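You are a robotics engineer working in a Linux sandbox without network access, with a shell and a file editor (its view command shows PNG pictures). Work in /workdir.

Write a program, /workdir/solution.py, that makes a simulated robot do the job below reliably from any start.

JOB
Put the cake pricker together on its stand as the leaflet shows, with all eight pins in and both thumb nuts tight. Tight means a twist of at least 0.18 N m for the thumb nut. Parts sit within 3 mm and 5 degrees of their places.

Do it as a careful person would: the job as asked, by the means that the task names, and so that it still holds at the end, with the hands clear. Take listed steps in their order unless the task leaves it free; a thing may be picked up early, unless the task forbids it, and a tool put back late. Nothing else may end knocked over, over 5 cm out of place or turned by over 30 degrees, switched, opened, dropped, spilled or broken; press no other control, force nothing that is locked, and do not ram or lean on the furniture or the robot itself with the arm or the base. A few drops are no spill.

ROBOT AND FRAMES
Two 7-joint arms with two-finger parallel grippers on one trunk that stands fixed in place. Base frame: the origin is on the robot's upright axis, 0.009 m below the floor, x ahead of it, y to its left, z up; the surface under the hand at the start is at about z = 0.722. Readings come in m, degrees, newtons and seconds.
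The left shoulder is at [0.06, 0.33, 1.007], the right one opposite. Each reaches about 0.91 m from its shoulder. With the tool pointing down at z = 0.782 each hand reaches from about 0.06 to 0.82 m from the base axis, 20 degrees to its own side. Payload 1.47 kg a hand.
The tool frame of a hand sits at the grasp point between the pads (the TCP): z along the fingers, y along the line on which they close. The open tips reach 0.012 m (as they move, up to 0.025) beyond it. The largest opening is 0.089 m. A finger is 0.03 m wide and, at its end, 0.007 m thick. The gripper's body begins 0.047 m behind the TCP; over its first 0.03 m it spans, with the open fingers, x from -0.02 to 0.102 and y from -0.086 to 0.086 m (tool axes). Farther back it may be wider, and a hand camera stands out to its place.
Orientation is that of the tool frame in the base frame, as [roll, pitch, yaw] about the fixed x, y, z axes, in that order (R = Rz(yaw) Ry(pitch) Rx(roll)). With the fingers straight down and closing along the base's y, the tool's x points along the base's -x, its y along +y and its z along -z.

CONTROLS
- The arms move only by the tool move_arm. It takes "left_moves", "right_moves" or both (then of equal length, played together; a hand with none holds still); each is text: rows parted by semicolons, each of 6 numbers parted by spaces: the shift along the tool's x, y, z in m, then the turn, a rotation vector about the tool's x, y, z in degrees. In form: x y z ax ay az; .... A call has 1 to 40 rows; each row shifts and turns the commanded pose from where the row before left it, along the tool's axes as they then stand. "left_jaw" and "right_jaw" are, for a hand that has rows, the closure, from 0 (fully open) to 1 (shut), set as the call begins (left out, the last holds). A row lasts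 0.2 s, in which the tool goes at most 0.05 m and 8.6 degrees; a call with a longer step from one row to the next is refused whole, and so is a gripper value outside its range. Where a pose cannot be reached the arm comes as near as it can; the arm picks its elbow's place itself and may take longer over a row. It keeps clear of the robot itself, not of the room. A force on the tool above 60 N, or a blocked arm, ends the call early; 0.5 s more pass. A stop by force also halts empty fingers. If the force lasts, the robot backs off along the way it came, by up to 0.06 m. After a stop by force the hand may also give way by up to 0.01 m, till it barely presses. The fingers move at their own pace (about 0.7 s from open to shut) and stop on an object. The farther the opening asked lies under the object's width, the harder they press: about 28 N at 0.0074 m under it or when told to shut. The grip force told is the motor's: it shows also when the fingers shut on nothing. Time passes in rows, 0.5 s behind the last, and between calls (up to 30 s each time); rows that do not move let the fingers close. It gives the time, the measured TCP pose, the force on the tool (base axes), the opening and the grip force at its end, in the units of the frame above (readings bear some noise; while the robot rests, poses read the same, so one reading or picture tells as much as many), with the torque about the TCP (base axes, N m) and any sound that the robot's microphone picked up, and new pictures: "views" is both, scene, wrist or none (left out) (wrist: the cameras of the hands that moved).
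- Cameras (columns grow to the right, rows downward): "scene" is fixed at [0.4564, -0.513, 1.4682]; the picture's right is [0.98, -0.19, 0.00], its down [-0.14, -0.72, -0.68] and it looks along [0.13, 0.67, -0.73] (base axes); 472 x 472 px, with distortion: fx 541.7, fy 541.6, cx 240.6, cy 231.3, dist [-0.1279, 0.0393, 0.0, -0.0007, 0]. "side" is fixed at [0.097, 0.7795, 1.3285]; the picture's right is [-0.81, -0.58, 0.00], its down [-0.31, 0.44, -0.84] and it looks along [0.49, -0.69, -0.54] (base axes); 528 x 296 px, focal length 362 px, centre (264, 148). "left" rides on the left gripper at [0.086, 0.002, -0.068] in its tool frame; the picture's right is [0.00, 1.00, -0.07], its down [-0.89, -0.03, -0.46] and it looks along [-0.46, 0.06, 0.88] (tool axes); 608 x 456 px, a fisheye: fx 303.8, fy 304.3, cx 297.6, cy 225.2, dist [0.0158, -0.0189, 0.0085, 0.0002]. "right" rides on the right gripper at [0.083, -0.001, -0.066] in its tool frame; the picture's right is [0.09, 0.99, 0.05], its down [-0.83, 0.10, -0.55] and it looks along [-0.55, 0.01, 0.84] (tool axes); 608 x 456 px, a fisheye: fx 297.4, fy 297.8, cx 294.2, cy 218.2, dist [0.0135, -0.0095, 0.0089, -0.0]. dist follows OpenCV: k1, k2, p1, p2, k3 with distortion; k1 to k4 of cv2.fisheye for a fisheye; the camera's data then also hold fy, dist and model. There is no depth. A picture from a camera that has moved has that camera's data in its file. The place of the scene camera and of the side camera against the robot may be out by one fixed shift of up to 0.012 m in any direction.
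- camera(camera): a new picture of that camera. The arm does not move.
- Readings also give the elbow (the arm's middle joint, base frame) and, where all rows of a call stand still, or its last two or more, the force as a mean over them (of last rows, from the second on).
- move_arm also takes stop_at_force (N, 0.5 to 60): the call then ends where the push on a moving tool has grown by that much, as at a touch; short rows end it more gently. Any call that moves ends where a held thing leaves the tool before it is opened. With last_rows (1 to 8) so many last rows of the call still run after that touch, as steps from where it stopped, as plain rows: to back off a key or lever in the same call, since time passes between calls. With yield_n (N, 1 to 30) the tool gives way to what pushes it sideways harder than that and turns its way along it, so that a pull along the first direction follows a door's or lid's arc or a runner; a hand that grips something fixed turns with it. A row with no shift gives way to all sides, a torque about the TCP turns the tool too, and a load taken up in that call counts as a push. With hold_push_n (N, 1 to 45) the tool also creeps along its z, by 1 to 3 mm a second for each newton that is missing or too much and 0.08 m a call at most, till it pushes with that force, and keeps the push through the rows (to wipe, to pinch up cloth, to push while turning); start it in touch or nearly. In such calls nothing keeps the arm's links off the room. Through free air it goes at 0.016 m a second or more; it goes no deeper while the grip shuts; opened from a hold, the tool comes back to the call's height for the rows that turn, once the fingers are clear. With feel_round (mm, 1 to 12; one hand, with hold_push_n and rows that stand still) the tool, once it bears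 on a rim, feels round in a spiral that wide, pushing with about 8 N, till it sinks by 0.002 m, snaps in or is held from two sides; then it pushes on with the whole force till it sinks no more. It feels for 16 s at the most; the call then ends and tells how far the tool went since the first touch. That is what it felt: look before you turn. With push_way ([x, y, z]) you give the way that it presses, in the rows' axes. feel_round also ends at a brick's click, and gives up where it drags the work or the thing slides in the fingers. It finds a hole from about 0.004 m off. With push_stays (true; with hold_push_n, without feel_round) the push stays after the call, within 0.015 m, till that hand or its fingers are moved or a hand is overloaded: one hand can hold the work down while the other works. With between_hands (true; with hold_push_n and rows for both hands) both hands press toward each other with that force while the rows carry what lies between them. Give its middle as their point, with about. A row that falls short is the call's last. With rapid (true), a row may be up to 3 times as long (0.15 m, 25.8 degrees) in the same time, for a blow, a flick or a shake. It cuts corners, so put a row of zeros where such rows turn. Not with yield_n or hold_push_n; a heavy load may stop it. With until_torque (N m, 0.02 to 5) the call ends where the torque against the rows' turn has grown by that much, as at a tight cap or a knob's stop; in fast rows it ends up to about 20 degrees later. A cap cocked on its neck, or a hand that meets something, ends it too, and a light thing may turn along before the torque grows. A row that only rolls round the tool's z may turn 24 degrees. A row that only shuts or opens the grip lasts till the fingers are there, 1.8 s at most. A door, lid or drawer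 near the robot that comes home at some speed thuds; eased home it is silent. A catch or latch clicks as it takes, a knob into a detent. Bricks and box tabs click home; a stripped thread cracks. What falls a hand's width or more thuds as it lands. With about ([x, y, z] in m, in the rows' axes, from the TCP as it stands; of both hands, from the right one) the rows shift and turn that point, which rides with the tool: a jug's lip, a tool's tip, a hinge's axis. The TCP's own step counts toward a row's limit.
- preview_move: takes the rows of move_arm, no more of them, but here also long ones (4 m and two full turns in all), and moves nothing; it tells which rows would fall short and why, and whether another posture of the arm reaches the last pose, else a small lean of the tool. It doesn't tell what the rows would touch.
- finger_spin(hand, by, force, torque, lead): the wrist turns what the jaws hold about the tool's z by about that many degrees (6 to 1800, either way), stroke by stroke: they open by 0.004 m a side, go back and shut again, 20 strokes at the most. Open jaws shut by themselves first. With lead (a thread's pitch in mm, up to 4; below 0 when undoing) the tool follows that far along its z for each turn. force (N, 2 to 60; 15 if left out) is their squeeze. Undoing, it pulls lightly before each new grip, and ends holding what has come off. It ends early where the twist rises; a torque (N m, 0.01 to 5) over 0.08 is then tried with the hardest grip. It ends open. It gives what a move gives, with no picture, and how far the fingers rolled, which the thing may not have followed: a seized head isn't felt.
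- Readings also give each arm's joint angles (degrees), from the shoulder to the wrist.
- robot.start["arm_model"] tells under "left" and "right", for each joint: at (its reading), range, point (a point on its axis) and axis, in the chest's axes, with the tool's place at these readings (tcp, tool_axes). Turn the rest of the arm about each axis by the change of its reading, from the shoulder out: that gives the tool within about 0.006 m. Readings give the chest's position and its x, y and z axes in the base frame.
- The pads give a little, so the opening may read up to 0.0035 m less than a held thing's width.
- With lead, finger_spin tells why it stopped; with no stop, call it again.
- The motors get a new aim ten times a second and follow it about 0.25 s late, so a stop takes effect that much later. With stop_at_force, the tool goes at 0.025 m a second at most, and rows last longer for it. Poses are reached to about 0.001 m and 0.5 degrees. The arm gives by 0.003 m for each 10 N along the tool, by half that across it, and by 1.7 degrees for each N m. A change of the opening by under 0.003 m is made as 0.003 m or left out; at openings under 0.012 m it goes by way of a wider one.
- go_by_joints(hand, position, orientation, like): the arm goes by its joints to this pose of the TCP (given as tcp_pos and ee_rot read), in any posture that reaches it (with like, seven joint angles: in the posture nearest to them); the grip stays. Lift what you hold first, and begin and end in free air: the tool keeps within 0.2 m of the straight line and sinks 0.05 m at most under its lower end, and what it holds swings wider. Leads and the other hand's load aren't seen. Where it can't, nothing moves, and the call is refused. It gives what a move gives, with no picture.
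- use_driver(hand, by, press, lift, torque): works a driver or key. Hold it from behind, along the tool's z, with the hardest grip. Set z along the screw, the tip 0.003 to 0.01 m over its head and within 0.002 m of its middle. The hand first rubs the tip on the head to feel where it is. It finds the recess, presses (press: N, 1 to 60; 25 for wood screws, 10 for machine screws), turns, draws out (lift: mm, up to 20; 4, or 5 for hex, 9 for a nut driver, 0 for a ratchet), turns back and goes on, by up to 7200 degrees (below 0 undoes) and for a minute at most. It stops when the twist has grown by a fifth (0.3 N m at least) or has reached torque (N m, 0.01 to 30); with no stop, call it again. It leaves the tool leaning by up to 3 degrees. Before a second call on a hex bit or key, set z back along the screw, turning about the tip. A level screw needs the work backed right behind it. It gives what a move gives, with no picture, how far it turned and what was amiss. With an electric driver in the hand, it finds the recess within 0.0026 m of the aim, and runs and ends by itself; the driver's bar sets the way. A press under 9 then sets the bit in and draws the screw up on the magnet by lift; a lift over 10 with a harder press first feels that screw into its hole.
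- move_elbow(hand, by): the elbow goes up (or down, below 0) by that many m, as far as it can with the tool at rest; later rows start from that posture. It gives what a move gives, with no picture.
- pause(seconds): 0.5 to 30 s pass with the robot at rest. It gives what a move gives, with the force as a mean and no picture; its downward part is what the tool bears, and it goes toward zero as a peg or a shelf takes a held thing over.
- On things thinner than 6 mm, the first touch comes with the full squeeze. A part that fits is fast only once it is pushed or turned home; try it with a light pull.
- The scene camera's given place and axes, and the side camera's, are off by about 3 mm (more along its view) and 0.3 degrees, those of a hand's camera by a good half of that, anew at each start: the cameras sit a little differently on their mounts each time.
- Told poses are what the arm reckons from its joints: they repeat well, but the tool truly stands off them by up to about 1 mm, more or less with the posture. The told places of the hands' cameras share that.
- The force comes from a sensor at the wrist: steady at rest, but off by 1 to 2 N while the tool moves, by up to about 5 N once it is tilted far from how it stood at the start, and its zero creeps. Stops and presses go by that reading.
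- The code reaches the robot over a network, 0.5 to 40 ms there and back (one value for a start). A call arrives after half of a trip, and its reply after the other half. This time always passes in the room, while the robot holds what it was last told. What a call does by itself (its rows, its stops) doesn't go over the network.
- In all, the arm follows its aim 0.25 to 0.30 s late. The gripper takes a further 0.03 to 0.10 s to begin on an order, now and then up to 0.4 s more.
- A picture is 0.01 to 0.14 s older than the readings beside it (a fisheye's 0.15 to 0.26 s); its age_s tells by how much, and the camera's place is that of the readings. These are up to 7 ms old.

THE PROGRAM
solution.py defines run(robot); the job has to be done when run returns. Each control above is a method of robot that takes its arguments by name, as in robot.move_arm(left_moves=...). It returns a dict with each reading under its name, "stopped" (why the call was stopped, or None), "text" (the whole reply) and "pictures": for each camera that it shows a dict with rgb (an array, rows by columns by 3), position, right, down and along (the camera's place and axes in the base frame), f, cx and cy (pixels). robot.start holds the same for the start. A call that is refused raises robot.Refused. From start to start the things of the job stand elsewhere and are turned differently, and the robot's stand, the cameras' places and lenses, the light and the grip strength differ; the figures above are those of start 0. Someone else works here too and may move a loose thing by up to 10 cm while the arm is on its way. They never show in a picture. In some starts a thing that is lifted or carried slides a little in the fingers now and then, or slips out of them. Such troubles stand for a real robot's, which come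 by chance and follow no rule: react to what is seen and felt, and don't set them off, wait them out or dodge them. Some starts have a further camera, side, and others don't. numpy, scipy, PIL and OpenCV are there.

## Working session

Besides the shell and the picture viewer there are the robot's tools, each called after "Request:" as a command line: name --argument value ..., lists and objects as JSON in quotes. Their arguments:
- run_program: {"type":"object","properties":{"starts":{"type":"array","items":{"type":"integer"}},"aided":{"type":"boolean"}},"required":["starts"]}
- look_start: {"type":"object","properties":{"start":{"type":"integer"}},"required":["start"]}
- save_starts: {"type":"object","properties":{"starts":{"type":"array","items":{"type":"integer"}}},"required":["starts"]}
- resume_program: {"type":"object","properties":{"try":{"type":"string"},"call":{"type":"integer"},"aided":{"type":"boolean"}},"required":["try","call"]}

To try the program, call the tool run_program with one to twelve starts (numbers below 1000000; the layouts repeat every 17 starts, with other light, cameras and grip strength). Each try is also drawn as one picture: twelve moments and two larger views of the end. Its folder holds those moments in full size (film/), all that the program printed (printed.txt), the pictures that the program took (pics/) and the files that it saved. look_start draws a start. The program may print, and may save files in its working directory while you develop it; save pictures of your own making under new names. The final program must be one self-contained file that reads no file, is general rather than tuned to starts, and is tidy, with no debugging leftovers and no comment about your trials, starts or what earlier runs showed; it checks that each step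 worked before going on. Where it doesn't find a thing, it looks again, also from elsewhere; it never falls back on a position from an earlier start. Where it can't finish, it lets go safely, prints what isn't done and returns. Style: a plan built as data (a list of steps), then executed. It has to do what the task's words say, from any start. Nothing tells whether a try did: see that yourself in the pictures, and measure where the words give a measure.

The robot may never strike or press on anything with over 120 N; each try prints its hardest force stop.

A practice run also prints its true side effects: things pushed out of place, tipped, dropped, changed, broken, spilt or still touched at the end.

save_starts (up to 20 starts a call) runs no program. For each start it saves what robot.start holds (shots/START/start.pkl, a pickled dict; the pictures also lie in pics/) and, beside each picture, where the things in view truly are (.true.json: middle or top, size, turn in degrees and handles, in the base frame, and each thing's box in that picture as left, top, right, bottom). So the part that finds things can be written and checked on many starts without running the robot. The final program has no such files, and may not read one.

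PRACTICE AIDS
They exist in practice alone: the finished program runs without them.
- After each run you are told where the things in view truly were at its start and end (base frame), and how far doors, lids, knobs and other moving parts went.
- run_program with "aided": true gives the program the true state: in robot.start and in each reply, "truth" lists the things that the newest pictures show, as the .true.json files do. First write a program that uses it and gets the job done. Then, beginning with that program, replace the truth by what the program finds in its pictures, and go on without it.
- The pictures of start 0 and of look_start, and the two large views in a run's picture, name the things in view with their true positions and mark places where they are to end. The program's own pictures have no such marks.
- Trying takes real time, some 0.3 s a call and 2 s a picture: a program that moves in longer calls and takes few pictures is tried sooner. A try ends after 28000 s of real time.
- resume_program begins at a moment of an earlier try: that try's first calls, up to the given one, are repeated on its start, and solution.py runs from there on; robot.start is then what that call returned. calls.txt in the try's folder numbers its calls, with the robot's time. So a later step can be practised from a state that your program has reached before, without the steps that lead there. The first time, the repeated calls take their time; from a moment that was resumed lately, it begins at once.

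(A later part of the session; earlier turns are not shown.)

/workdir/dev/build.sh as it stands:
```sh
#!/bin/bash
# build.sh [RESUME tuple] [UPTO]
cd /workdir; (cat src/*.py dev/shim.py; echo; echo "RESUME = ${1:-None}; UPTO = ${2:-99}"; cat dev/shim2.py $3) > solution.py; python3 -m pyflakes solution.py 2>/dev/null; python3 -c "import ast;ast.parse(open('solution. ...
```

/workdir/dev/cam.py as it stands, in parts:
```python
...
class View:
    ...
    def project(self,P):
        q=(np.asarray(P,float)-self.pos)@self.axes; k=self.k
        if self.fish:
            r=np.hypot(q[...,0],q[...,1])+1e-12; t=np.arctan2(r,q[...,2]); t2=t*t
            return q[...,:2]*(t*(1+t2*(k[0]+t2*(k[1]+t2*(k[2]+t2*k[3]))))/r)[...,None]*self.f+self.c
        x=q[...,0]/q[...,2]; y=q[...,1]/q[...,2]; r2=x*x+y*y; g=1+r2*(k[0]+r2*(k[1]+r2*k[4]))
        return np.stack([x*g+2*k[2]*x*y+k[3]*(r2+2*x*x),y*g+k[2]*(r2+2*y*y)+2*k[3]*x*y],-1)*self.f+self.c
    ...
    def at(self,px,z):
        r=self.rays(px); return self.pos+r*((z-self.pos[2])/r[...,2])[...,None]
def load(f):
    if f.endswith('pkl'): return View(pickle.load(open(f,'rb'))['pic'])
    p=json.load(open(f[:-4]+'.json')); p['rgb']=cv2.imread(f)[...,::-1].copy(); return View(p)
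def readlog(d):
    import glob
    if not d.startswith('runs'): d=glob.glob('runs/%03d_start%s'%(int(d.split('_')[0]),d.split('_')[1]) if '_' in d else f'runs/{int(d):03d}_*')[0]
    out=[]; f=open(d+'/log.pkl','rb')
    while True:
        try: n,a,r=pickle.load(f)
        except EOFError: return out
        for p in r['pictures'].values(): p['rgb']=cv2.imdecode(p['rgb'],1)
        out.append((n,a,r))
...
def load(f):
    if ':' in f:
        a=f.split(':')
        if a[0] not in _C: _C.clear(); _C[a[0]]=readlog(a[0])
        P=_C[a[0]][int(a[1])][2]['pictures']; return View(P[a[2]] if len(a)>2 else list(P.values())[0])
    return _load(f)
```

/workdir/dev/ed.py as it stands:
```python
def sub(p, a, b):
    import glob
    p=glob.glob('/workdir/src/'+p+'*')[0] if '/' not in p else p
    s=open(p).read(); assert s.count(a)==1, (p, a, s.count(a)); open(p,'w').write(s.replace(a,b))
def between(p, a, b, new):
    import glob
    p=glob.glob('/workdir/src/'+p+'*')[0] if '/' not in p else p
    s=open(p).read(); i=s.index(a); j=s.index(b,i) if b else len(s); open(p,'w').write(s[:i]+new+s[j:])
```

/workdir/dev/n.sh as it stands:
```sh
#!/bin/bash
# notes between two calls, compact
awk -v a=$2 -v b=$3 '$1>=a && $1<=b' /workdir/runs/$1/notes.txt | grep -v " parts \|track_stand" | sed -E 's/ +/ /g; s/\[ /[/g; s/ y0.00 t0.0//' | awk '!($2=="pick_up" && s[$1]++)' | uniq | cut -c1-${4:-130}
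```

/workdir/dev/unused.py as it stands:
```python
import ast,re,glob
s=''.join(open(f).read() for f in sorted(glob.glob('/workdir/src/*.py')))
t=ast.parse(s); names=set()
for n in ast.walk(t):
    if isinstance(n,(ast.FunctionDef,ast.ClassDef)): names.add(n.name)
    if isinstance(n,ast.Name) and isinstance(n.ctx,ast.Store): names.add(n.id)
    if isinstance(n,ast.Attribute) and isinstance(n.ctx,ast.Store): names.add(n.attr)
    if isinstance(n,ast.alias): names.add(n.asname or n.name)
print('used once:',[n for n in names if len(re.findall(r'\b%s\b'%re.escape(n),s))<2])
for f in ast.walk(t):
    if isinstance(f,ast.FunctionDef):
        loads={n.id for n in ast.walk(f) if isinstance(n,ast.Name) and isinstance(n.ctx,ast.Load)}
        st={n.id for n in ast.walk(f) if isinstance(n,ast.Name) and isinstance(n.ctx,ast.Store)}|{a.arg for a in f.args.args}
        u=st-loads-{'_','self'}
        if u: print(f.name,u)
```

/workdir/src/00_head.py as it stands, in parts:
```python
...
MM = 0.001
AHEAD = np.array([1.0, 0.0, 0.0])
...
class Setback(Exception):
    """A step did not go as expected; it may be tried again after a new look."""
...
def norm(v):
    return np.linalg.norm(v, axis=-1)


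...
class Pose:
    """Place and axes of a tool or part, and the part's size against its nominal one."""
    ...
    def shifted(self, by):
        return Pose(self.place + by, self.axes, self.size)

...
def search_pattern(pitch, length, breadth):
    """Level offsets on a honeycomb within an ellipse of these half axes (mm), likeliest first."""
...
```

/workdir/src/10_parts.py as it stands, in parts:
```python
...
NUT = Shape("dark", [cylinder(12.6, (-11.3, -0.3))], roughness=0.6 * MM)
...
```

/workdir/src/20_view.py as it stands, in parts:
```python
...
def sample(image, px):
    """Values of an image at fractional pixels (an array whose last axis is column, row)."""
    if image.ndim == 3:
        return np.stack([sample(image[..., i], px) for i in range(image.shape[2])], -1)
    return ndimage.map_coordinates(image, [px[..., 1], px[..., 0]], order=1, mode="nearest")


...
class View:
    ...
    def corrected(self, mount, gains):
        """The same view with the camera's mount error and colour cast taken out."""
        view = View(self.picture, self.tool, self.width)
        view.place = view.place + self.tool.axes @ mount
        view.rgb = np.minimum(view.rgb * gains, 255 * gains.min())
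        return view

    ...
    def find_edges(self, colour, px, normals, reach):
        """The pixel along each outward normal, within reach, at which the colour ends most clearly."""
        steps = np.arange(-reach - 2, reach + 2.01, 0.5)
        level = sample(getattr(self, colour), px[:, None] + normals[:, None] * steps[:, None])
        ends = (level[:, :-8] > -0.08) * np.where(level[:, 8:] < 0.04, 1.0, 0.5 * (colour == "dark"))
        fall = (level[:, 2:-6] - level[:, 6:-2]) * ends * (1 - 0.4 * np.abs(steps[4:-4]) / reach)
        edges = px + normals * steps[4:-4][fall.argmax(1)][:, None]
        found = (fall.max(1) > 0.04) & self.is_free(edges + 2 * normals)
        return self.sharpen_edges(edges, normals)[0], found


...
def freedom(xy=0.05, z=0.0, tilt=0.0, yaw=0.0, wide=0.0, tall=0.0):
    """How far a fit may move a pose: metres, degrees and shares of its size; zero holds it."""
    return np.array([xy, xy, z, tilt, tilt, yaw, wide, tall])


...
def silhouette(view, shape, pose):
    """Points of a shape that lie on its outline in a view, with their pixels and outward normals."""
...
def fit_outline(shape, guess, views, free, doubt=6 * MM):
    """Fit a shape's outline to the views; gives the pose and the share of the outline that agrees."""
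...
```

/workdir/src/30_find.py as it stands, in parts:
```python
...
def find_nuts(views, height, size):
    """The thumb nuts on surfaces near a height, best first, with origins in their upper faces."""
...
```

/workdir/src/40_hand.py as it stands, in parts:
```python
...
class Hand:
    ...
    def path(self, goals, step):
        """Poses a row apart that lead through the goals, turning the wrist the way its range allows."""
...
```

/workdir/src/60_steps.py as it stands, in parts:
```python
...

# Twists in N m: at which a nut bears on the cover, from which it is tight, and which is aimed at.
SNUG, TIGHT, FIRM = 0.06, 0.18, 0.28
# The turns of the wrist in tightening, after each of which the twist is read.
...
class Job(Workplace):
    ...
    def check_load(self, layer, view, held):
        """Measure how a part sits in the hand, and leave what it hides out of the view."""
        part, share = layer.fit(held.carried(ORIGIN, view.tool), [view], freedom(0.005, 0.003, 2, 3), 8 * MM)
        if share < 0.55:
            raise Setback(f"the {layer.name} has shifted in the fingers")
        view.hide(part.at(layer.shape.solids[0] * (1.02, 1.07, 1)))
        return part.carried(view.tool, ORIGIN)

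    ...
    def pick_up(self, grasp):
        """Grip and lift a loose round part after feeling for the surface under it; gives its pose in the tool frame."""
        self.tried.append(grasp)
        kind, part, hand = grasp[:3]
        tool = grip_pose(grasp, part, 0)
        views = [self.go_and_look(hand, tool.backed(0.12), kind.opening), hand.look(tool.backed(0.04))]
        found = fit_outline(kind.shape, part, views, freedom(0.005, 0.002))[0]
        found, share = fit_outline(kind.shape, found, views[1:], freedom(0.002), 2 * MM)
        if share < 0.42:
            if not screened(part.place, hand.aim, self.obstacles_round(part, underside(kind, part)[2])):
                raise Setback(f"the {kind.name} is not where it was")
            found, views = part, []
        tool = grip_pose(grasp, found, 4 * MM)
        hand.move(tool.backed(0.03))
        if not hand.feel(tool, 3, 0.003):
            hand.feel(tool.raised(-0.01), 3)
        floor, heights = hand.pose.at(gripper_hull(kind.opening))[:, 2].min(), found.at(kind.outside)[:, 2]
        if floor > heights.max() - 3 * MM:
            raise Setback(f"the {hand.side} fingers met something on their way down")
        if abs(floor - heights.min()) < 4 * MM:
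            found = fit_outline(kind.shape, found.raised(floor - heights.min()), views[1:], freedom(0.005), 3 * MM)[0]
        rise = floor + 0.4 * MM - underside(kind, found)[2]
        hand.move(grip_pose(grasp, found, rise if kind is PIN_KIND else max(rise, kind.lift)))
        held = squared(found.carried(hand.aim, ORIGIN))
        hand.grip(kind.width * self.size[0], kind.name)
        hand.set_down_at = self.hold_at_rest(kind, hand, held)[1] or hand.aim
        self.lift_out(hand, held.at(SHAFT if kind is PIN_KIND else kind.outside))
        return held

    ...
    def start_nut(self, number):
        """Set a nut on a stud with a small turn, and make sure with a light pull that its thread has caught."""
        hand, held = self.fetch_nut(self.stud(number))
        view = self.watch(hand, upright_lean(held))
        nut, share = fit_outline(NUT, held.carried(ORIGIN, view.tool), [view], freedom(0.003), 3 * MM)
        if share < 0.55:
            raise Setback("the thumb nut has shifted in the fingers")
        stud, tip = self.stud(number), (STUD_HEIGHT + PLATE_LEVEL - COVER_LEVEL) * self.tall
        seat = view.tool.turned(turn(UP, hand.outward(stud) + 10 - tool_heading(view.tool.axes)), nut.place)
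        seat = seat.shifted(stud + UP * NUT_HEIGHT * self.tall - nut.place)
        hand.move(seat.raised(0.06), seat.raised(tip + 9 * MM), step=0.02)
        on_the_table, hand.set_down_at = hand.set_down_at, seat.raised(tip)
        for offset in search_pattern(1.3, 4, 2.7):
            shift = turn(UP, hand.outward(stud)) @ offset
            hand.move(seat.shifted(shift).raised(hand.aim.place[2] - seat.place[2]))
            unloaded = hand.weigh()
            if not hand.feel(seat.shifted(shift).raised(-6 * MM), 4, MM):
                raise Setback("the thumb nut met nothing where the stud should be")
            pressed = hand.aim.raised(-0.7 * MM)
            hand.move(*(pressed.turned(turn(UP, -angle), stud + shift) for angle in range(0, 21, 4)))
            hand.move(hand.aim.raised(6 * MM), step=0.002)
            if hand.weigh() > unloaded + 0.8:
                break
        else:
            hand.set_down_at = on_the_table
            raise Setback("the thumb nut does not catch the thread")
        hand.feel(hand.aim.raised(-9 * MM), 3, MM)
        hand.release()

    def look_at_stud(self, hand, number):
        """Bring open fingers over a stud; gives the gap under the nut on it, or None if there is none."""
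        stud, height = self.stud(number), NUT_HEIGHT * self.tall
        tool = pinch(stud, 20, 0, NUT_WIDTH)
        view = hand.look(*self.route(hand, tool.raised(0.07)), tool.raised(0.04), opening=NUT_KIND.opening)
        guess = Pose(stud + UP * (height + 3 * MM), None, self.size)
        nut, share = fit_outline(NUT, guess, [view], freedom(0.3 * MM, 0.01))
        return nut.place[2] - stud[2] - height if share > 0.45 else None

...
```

View /tmp/m.png

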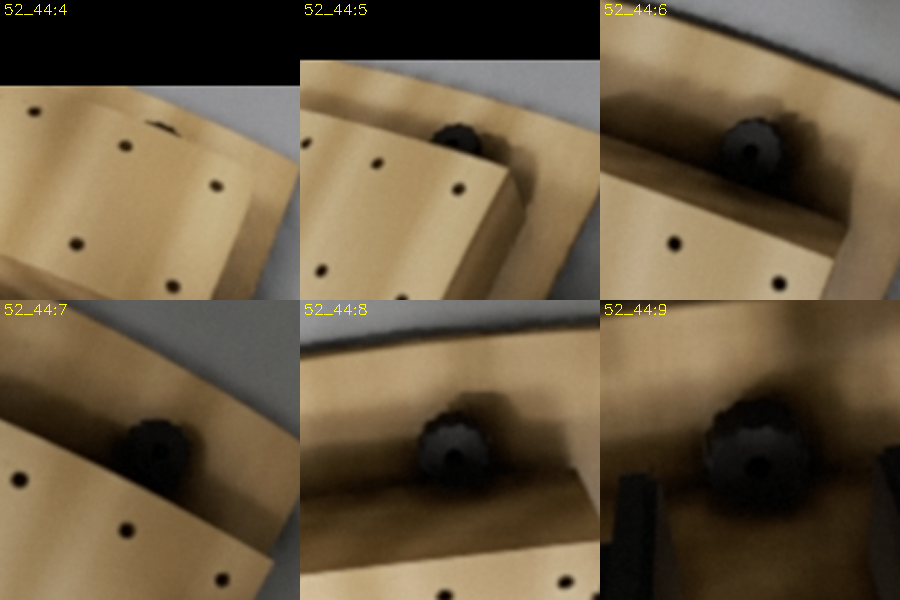

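```bash
cd /workdir; cat > dev/cov.py <<'EOF'
import sys,pickle,re,os; sys.path.insert(0,'/workdir/dev')
from lib import *
import glob
exec(''.join(open(f).read() for f in sorted(glob.glob('/workdir/src/*.py'))))
res={}
for d in sorted(glob.glob('runs/04[5-9]_*')+glob.glob('runs/05*')):
    if not os.path.exists(d+'/log.pkl'): continue
    try: L=readlog(d)
    except Exception: continue
    st,hands=pickle.load(open(sorted(glob.glob(d+'/state1[0-9].pkl'))[0],'rb')); size=st['size']; seen={}
    for l in open(d+'/notes.txt'):
        m=re.match(r'(\d+)\s+(pick_up|start_nut|look_at_stud)\s+\[([^\]]*)\] y(\S+) t(\S+) .* q(\S+)',l)
        if m and L[int(m[1])][2]['pictures'] and float(m[5])<5: seen[int(m[1])]=m
    for k,m in seen.items():
        r=L[k][2]; h=list(r['pictures'])[0]
        v=View(r['pictures'][h],Pose(r[h+'_tcp_pos'],Rotation.from_euler('xyz',r[h+'_ee_rot'],degrees=True).as_matrix()),r[h+'_width']).corrected(*hands[h])
        p=Pose(np.array(m[3].split(),float)*MM,None,size); s=NUT.solids[0]
        px=v.project(p.at(np.linspace(s.mean(0),s,6)[1:-1]))
        c=(sample(v.dark,px)>0).mean(); c2=(sample(v.dark,px)>-0.1).mean()
        res.setdefault(m[2],[]).append((float(m[6]),round(c,2),round(c2,2),d[6:8]+'_'+d[14:]+':%d'%k))
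for k,v in res.items():
    print(k,len(v),[tuple(map(str,x)) for x in sorted(v)[:7]],'\n   lowest cover',[tuple(map(str,x)) for x in sorted(v,key=lambda x:x[2])[:5]])
EOF
python3 dev/cov.py | tr -d "'"
```

```text
pick_up 37 [(0.0, 0.0, 0.0, 51_45:194), (0.32, 1.0, 1.0, 52_44:9), (0.54, 1.0, 1.0, 47_35:215), (0.57, 0.21, 0.7, 47_15:185), (0.65, 0.27, 0.47, 47_40:272), (0.67, 0.25, 0.91, 51_49:174), (0.72, 0.86, 0.89, 51_49:210)] 
   lowest cover [(0.0, 0.0, 0.0, 51_45:194), (0.65, 0.27, 0.47, 47_40:272), (0.57, 0.21, 0.7, 47_15:185), (0.72, 0.86, 0.89, 51_49:210), (0.67, 0.25, 0.91, 51_49:174)]
start_nut 34 [(0.56, 0.39, 0.93, 45_13:206), (0.86, 0.75, 1.0, 47_35:222), (0.92, 0.92, 0.96, 47_37:204), (0.98, 1.0, 1.0, 47_34:162), (1.0, 0.75, 0.77, 47_39:181), (1.0, 0.96, 1.0, 51_49:181), (1.0, 0.99, 1.0, 45_12:168)] 
   lowest cover [(1.0, 0.75, 0.77, 47_39:181), (0.56, 0.39, 0.93, 45_13:206), (0.92, 0.92, 0.96, 47_37:204), (1.0, 0.99, 1.0, 45_12:168), (1.0, 1.0, 1.0, 45_12:210)]
look_at_stud 84 [(0.0, 0.0, 0.01, 51_45:208), (0.0, 0.01, 0.01, 47_39:168), (0.57, 0.28, 0.47, 48_16:72), (0.58, 0.27, 0.38, 51_50:255), (0.58, 0.27, 0.42, 48_16:127), (0.58, 0.28, 0.42, 48_16:168), (0.58, 0.28, 0.44, 48_16:136)] 
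   lowest cover [(0.0, 0.01, 0.01, 47_39:168), (0.0, 0.0, 0.01, 51_45:208), (0.6, 0.29, 0.37, 48_16:208), (0.64, 0.28, 0.37, 51_50:287), (0.58, 0.27, 0.38, 51_50:255)]
```

```bash
cd /workdir; cat > dev/nutv.py <<'EOF'
import sys,pickle,re,os; sys.path.insert(0,'/workdir/dev')
from lib import *
import glob
exec(''.join(open(f).read() for f in sorted(glob.glob('/workdir/src/*.py'))))
ims=[]
for a in sys.argv[1:]:
    run,k=a.split(':'); k=int(k); d='runs/%03d_start%s'%(int(run.split('_')[0]),run.split('_')[1]); L=readlog(d)
    st,hands=pickle.load(open(sorted(glob.glob(d+'/state1[0-9].pkl'))[0],'rb')); size=st['size']
    for l in open(d+'/notes.txt'):
        mm=re.match(r'(\d+)\s+(pick_up|start_nut|look_at_stud)\s+\[([^\]]*)\] y(\S+) t(\S+) .* q(\S+)',l)
        if mm and int(mm[1])==k: m=mm
    r=L[k][2]; h=list(r['pictures'])[0]
    v=View(r['pictures'][h],Pose(r[h+'_tcp_pos'],Rotation.from_euler('xyz',r[h+'_ee_rot'],degrees=True).as_matrix()),r[h+'_width']).corrected(*hands[h])
    p=Pose(np.array(m[3].split(),float)*MM,None,size); c=v.project(p.place).astype(int)
    im=cv2.resize(np.pad(v.rgb.clip(0,255).astype(np.uint8),((60,60),(60,60),(0,0)))[c[1]:c[1]+120,c[0]:c[0]+120],None,fx=2.5,fy=2.5)
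    for q in silhouette(v,NUT,p)[1]: cv2.circle(im,tuple(((q-c+60.3)*2.5).astype(int)),1,(255,0,0),-1)
    cv2.putText(im,a,(2,14),0,0.5,(255,255,0)); ims.append(im)
cv2.imwrite('/tmp/m.png',np.vstack([np.hstack(ims[i:i+3]) for i in range(0,len(ims),3)])[...,::-1])
EOF
python3 dev/nutv.py 47_15:185 47_40:272 48_16:72 45_13:206 47_35:215 52_44:9
```

```text
(no output)
```

View /tmp/m.png

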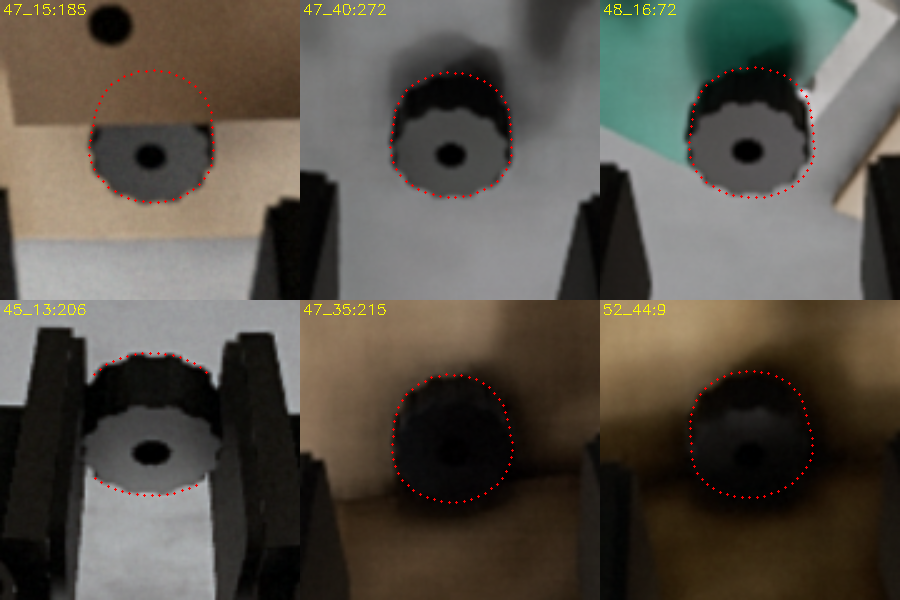

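```bash
cd /workdir; cat > dev/gl.py <<'EOF'
import sys,pickle,re,os; sys.path.insert(0,'/workdir/dev')
from lib import *
import glob
src=''.join(open(f).read() for f in sorted(glob.glob('/workdir/src/*.py')))
exec(src)
res={}
for d in sorted(glob.glob('runs/04[5-9]_*')+glob.glob('runs/05[012]*')):
    if not os.path.exists(d+'/log.pkl'): continue
    L=readlog(d)
    st,hands=pickle.load(open(sorted(glob.glob(d+'/state1[0-9].pkl'))[0],'rb')); size=st['size']; seen={}
    def V(k):
        r=L[k][2]; h=list(r['pictures'])[0]
        return View(r['pictures'][h],Pose(r[h+'_tcp_pos'],Rotation.from_euler('xyz',r[h+'_ee_rot'],degrees=True).as_matrix()),r[h+'_width']).corrected(*hands[h])
    for l in open(d+'/notes.txt'):
        m=re.match(r'(\d+)\s+(pick_up|start_nut|look_at_stud)\s+\[([^\]]*)\] y(\S+) t(\S+) d \[([^\]]*)\] q(\S+)',l)
        if m and L[int(m[1])][2]['pictures'] and float(m[5])<5: seen[int(m[1])]=m
        if 'STEP 1 ' in l:
            vs=[V(k) for k in range(1,int(l.split()[0])+1) if L[k][2]['pictures']]; vs=[v for v in vs if v.tool.place[2]>st['table']+0.24]
            print(d[5:],len(vs),[np.round(n.place*1000).astype(int).tolist() for n in find_nuts(vs,st['table']+.004,size)])
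    for k,m in seen.items():
        p=Pose(np.array(m[3].split(),float)*MM,None,size); g=p.shifted(-np.array(m[6].split(),float)*MM); v=V(k)
        a={'pick_up':(freedom(.002),2*MM),'start_nut':(freedom(.003),3*MM),'look_at_stud':(freedom(.3*MM,.01),)}[m[2]]
        q,s=fit_outline(NUT,g,[v],*a)
        res.setdefault(m[2],[]).append((round(s,2),float(m[7]),np.round((q.place-p.place)@v.tool.axes*1000,1).tolist(),d[6:8]+'_'+d[14:]+':%d'%k))
for k,v in res.items():
    print(k,len(v),[tuple(map(str,x)) for x in sorted(v)[:5]],'\n   moved most',[tuple(map(str,x)) for x in sorted(v,key=lambda x:-norm(x[2]))[:3]])
EOF
python3 dev/gl.py | grep start[0-9] > /tmp/before.txt
cd dev; python3 - <<'EOF'
from ed import *
sub('20','''        ends = (level[:, :-8] > -0.08) * np.where(level[:, 8:] < 0.04, 1.0, 0.5 * (colour == "dark"))
''','''        inside, outside = level[:, :-8], level[:, 8:]
        glossy_or_shaded = 0.5 * (colour == "dark") * (inside > -0.22)
        ends = np.where((inside > -0.08) & (outside < 0.04), 1.0, glossy_or_shaded)
''')
sub('60','if share < 0.42:','if share < 0.22:')
sub('60','''        if share < 0.55:
            raise Setback("the thumb nut has shifted''','''        if share < 0.4:
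            raise Setback("the thumb nut has shifted''')
sub('60','if share > 0.45 else None','if share > 0.4 else None')
EOF
cd ..; python3 dev/gl.py | tr -d "'" > /tmp/after.txt; diff /tmp/before.txt /tmp/after.txt | cut -c1-420
```

```text
0a1,22
> 045_start12 4 [[666, -174, 727], [470, -95, 721], [917, 240, 723]]
> 045_start13 4 [[744, -220, 717], [522, -54, 717]]
> 045_start9 12 [[721, -385, 802], [415, -88, 802]]
> 047_start14 4 [[785, 57, 820], [760, -49, 821]]
> 047_start15 8 [[589, -148, 736], [602, -286, 737], [758, 376, 739], [757, -566, 726]]
> 047_start34 4 [[767, -19, 736], [697, -157, 743]]
> 047_start35 4 [[738, -150, 719], [696, -45, 719]]
> 047_start37 4 [[726, -49, 814], [898, -261, 805]]
> 047_start39 4 [[756, -71, 714], [883, 135, 713]]
> 047_start40 12 [[765, 40, 792], [653, -394, 792]]
> 051_start41 4 [[737, 76, 722], [597, -209, 723]]
> 051_start43 12 [[720, -385, 802], [415, -89, 801]]
> 051_start45 4 [[640, -328, 717], [578, -304, 716]]
> 051_start47 5 [[523, -53, 717], [743, -220, 715]]
> 051_start49 8 [[589, -149, 735], [602, -287, 736]]
> 051_start50 8 [[725, -12, 789], [845, -207, 789], [617, 4, 794]]
> pick_up 37 [(0.0, 0.0, [0.0, 0.0, 0.0], 51_45:194), (0.34, 0.32, [-0.0, -0.1, -0.0], 52_44:9), (0.54, 0.54, [0.0, 0.0, 0.0], 47_35:215), (0.57, 0.57, [-0.0, -0.0, -0.0], 47_15:185), (0.67, 0.67, [-0.0, -0.1, -0.0], 51_49:174)] 
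>    moved most [(0.96, 0.96, [0.1, -0.0, -0.0], 45_13:199), (0.91, 0.91, [-0.0, -0.1, -0.0], 45_9:206), (0.93, 0.89, [-0.0, -0.1, -0.0], 47_34:155)]
> start_nut 34 [(0.88, 0.92, [0.0, 0.1, 0.0], 47_37:204), (1.0, 0.56, [0.2, -0.0, -0.0], 45_13:206), (1.0, 0.86, [0.1, 0.2, 0.0], 47_35:222), (1.0, 0.98, [-0.0, 0.0, -0.0], 47_34:162), (1.0, 1.0, [-0.1, -0.1, -0.0], 48_16:57)] 
>    moved most [(1.0, 0.86, [0.1, 0.2, 0.0], 47_35:222), (1.0, 0.56, [0.2, -0.0, -0.0], 45_13:206), (1.0, 1.0, [0.0, 0.2, 0.0], 48_16:17)]
> look_at_stud 84 [(0.0, 0.0, [0.0, 0.0, 0.0], 47_39:168), (0.0, 0.0, [0.0, 0.0, 0.0], 51_45:208), (0.85, 0.87, [-0.0, 0.0, -0.0], 48_16:35), (0.87, 0.79, [-0.0, -0.0, 0.2], 51_50:217), (0.87, 0.87, [0.1, -0.0, 0.0], 51_41:188)] 
>    moved most [(0.97, 0.58, [-0.1, 0.1, 1.6], 51_50:255), (0.98, 0.64, [-0.0, 0.0, 1.3], 51_50:287), (0.98, 0.74, [0.0, -0.0, 0.9], 51_41:286)]
```

```bash
cd /workdir; sed 's/^exec(src)/exec(src.replace("inside > -0.22","inside > -0.08").replace("found.append((sum(shares), pose))","found.append((sum(shares), pose)); print(np.round(shares[-3:],2),end=\\"\\")"))/' dev/gl.py > /tmp/gl0.py; sed 's/.replace("inside > -0.22","inside > -0.08")//' /tmp/gl0.py > /tmp/gl1.py; (python3 /tmp/gl0.py | grep '_start[0-9]' > /tmp/before.txt &  python3 /tmp/gl1.py | grep '_start[0-9]' > /tmp/after.txt; wait); for f in before after; do echo $f; grep "start12\|start15\|start50\|start35\|start49" /tmp/$f.txt; done; wc -l /tmp/before.txt
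```

```text
before
[0.83 0.83 0.96][0.   0.56 0.83][0.  0.9 1. ]045_start12 4 [[666, -174, 727], [470, -95, 721], [917, 240, 723]]
[1. 1. 1.][0.96 1.   1.  ][0.29 0.81 0.96]047_start15 8 [[589, -148, 736], [602, -286, 737], [757, -566, 726]]
[0.96 1.   1.  ][0.33 0.79 0.88]047_start35 4 [[738, -150, 719], [696, -45, 719]]
[0.92 1.   1.  ][0.82 0.88 1.  ]051_start49 8 [[589, -149, 735], [602, -287, 736]]
[1. 1. 1.][1. 1. 1.][0.42 0.54 0.92]051_start50 8 [[725, -12, 789], [845, -207, 789], [617, 4, 794]]
after
[0.83 0.83 0.96][0.   0.56 0.83][0.  0.9 1. ]045_start12 4 [[666, -174, 727], [470, -95, 721], [917, 240, 723]]
[1. 1. 1.][0.96 1.   1.  ][0.38 0.62 0.83][0.29 0.81 0.96]047_start15 8 [[589, -148, 736], [602, -286, 737], [758, 376, 739], [757, -566, 726]]
[0.96 1.   1.  ][0.33 0.79 0.88]047_start35 4 [[738, -150, 719], [696, -45, 719]]
[0.92 1.   1.  ][0.82 0.88 1.  ]051_start49 8 [[589, -149, 735], [602, -287, 736]]
[1. 1. 1.][1. 1. 1.][0.38 0.54 0.85]051_start50 8 [[725, -12, 789], [845, -207, 789], [617, 4, 794]]
16 /tmp/before.txt
```

```bash
cd /workdir; cat > dev/nc.py <<'EOF'
import glob,re,pickle,sys,numpy as np
for d in sorted(sum((glob.glob('runs/%s_*'%a) for a in sys.argv[1:]),[])):
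    groups=[];prev=-99
    for l in open(d+'/trace.txt'):
        if "'stop_at_force': 4" in l:
            k=int(l.split()[0]); v=[np.array(eval(x)) for x in re.findall(r'\[[-\d., e]+\]',l[l.index('}')+1:])[:2]]
            if k>prev+9: groups.append([])
            groups[-1].append((v[0],v[1],'left' in l[:l.index('}')])); prev=k
    out=[]
    for g in groups:
        a=np.radians(g[0][1][2]); dd=(g[-1][0]-g[0][0])*1000
        out.append('%s lean%3.0f n%2d (%4.1f %4.1f dz%4.1f)'%('RL'[g[0][2]],-g[0][1][1],len(g),dd[0]*np.cos(a)+dd[1]*np.sin(a),-dd[0]*np.sin(a)+dd[1]*np.cos(a),dd[2]))
    print(d[5:].ljust(12),' | '.join(out))
EOF
python3 dev/nc.py 045 047 051; dev/n.sh 051_start42 66 160 110 | grep -v "stock\|shaft"
```

```text
045_start12  L lean  0 n 2 (-2.2  0.5 dz-2.9) | R lean  8 n 2 (-2.7  0.3 dz-3.0)
045_start13  L lean  0 n12 (-2.2  0.5 dz-3.7) | R lean 28 n 2 (-2.9  1.3 dz-3.3)
045_start27  L lean 16 n 5 (-1.3  1.7 dz-2.9) | L lean  4 n 8 (-2.5 -0.9 dz-3.0)
045_start9   L lean  4 n 1 ( 0.0  0.0 dz 0.0) | R lean  4 n 2 (-2.9  0.3 dz-4.6)
047_start14  L lean 20 n 2 (-2.7  0.1 dz-3.3) | R lean 16 n 2 (-0.6  0.8 dz-3.5)
047_start15  L lean  4 n 2 (-1.1  0.2 dz-2.4) | R lean  4 n 1 ( 0.0  0.0 dz 0.0)
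047_start16  L lean 12 n 2 (-2.8  0.7 dz-1.8) | R lean 24 n 1 ( 0.0  0.0 dz 0.0)
047_start34  L lean 19 n 2 (-3.5 -0.7 dz-2.5) | R lean  8 n 1 ( 0.0  0.0 dz 0.0)
047_start35  R lean 24 n 5 (-1.7  1.7 dz-3.0) | R lean  8 n 1 ( 0.0  0.0 dz 0.0)
047_start36  L lean 16 n 4 (-0.7 -0.3 dz-3.4) | R lean  4 n 2 (-3.5  0.5 dz-4.3)
047_start37  L lean 24 n 1 ( 0.0  0.0 dz 0.0) | R lean 36 n 2 (-1.6 -1.0 dz-3.8)
047_start38  L lean 20 n 2 (-0.6  0.8 dz-0.1) | R lean 20 n 2 (-2.0  0.0 dz-2.2)
047_start39  L lean 44 n 2 (-2.3  0.9 dz-3.8) | L lean 24 n 2 (-2.8  1.4 dz-3.7)
047_start40  L lean 16 n12 (-2.5  0.5 dz-3.3) | R lean  1 n 2 (-0.6 -0.0 dz-3.1)
051_start41  L lean  4 n 2 ( 0.0 -0.1 dz-0.8) | R lean  4 n 5 (-1.7  1.6 dz-3.3)
051_start42  L lean 16 n 1 ( 0.0  0.0 dz 0.0) | R lean 40 n 1 ( 0.0  0.0 dz 0.0)
051_start43  L lean  4 n 2 (-1.8  1.2 dz-4.4) | R lean  4 n 2 (-2.1  0.6 dz-4.1)
051_start44  L lean 16 n 2 (-1.7 -0.2 dz-2.6) | L lean -0 n 2 (-2.5 -0.7 dz-2.8)
051_start45  R lean 21 n 1 ( 0.0  0.0 dz 0.0) | R lean  4 n 2 (-2.6 -0.7 dz-3.6)
051_start47  L lean -0 n 1 ( 0.0  0.0 dz 0.0) | R lean 28 n 1 ( 0.0  0.0 dz 0.0)
051_start49  L lean  4 n 1 ( 0.0  0.0 dz 0.0) | R lean  4 n 1 ( 0.0  0.0 dz 0.0)
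051_start50  L lean 12 n 1 ( 0.0  0.0 dz 0.0) | R lean 24 n 1 ( 0.0  0.0 dz 0.0)
67 point lean -0.0 -> -0.7 side 0.5 q1.50
68 FAILED put pin 4 into the back row
99 grasp c95 [605. 132.2 769.5] y-124.50 t75.2 left h16 l48
99 grasp c99 [605. 132.2 769.5] y-124.50 t75.2 right h16 l48
103 pick_up [603.8 132.2 768.7] y-124.50 t75.2 d [-1.1 0. -0.8] q0.83
106 pick_up [603.5 131.6 768.5] y-124.50 t75.2 d [0. -0. 0.] q0.75
108 FAILED put pin 4 into the back row
141 grasp c275 [606.2 133.5 769.6] y-114.00 t85.2 left h26 l48
141 grasp c138 [606.2 133.5 769.6] y-114.00 t85.2 left h-9 l48
143 pick_up [605.2 133.8 769.5] y-114.00 t85.2 d [-1. 0.3 -0.1] q0.98
146 pick_up [605.4 133.7 767.9] y-114.00 t85.2 d [0.3 -0. 0. ] q1.00
160 grasp c82 [509.5 138.4 762.1] y-148.50 t85.2 left h31 l32
160 grasp c5 [509.5 138.4 762.1] y-148.50 t85.2 left h-149 l0
```

```bash
cd /workdir/dev; python3 - <<'EOF'
from ed import *
sub('60','for offset in search_pattern(1.3, 4, 2.7):','for offset in search_pattern(1.3, 4, 2.7) - MM * AHEAD:')
sub('60','''# Twists in N m: at which a nut bears on the cover, from which it is tight, and which is aimed at.
SNUG, TIGHT, FIRM = 0.06, 0.18, 0.28''','''# Twists in N m: at which a nut bears on the cover, from which it is surely tight, and which is aimed at.
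SNUG, TIGHT, FIRM = 0.06, 0.2, 0.28''')
EOF
cd ..; python3 dev/unused.py; awk 'length>120 {print FILENAME": "FNR}' src/*.py; dev/build.sh None 99; mkdir -p dev/bak; cat src/*.py > dev/bak/v7.py
```

```text
used once: []
```

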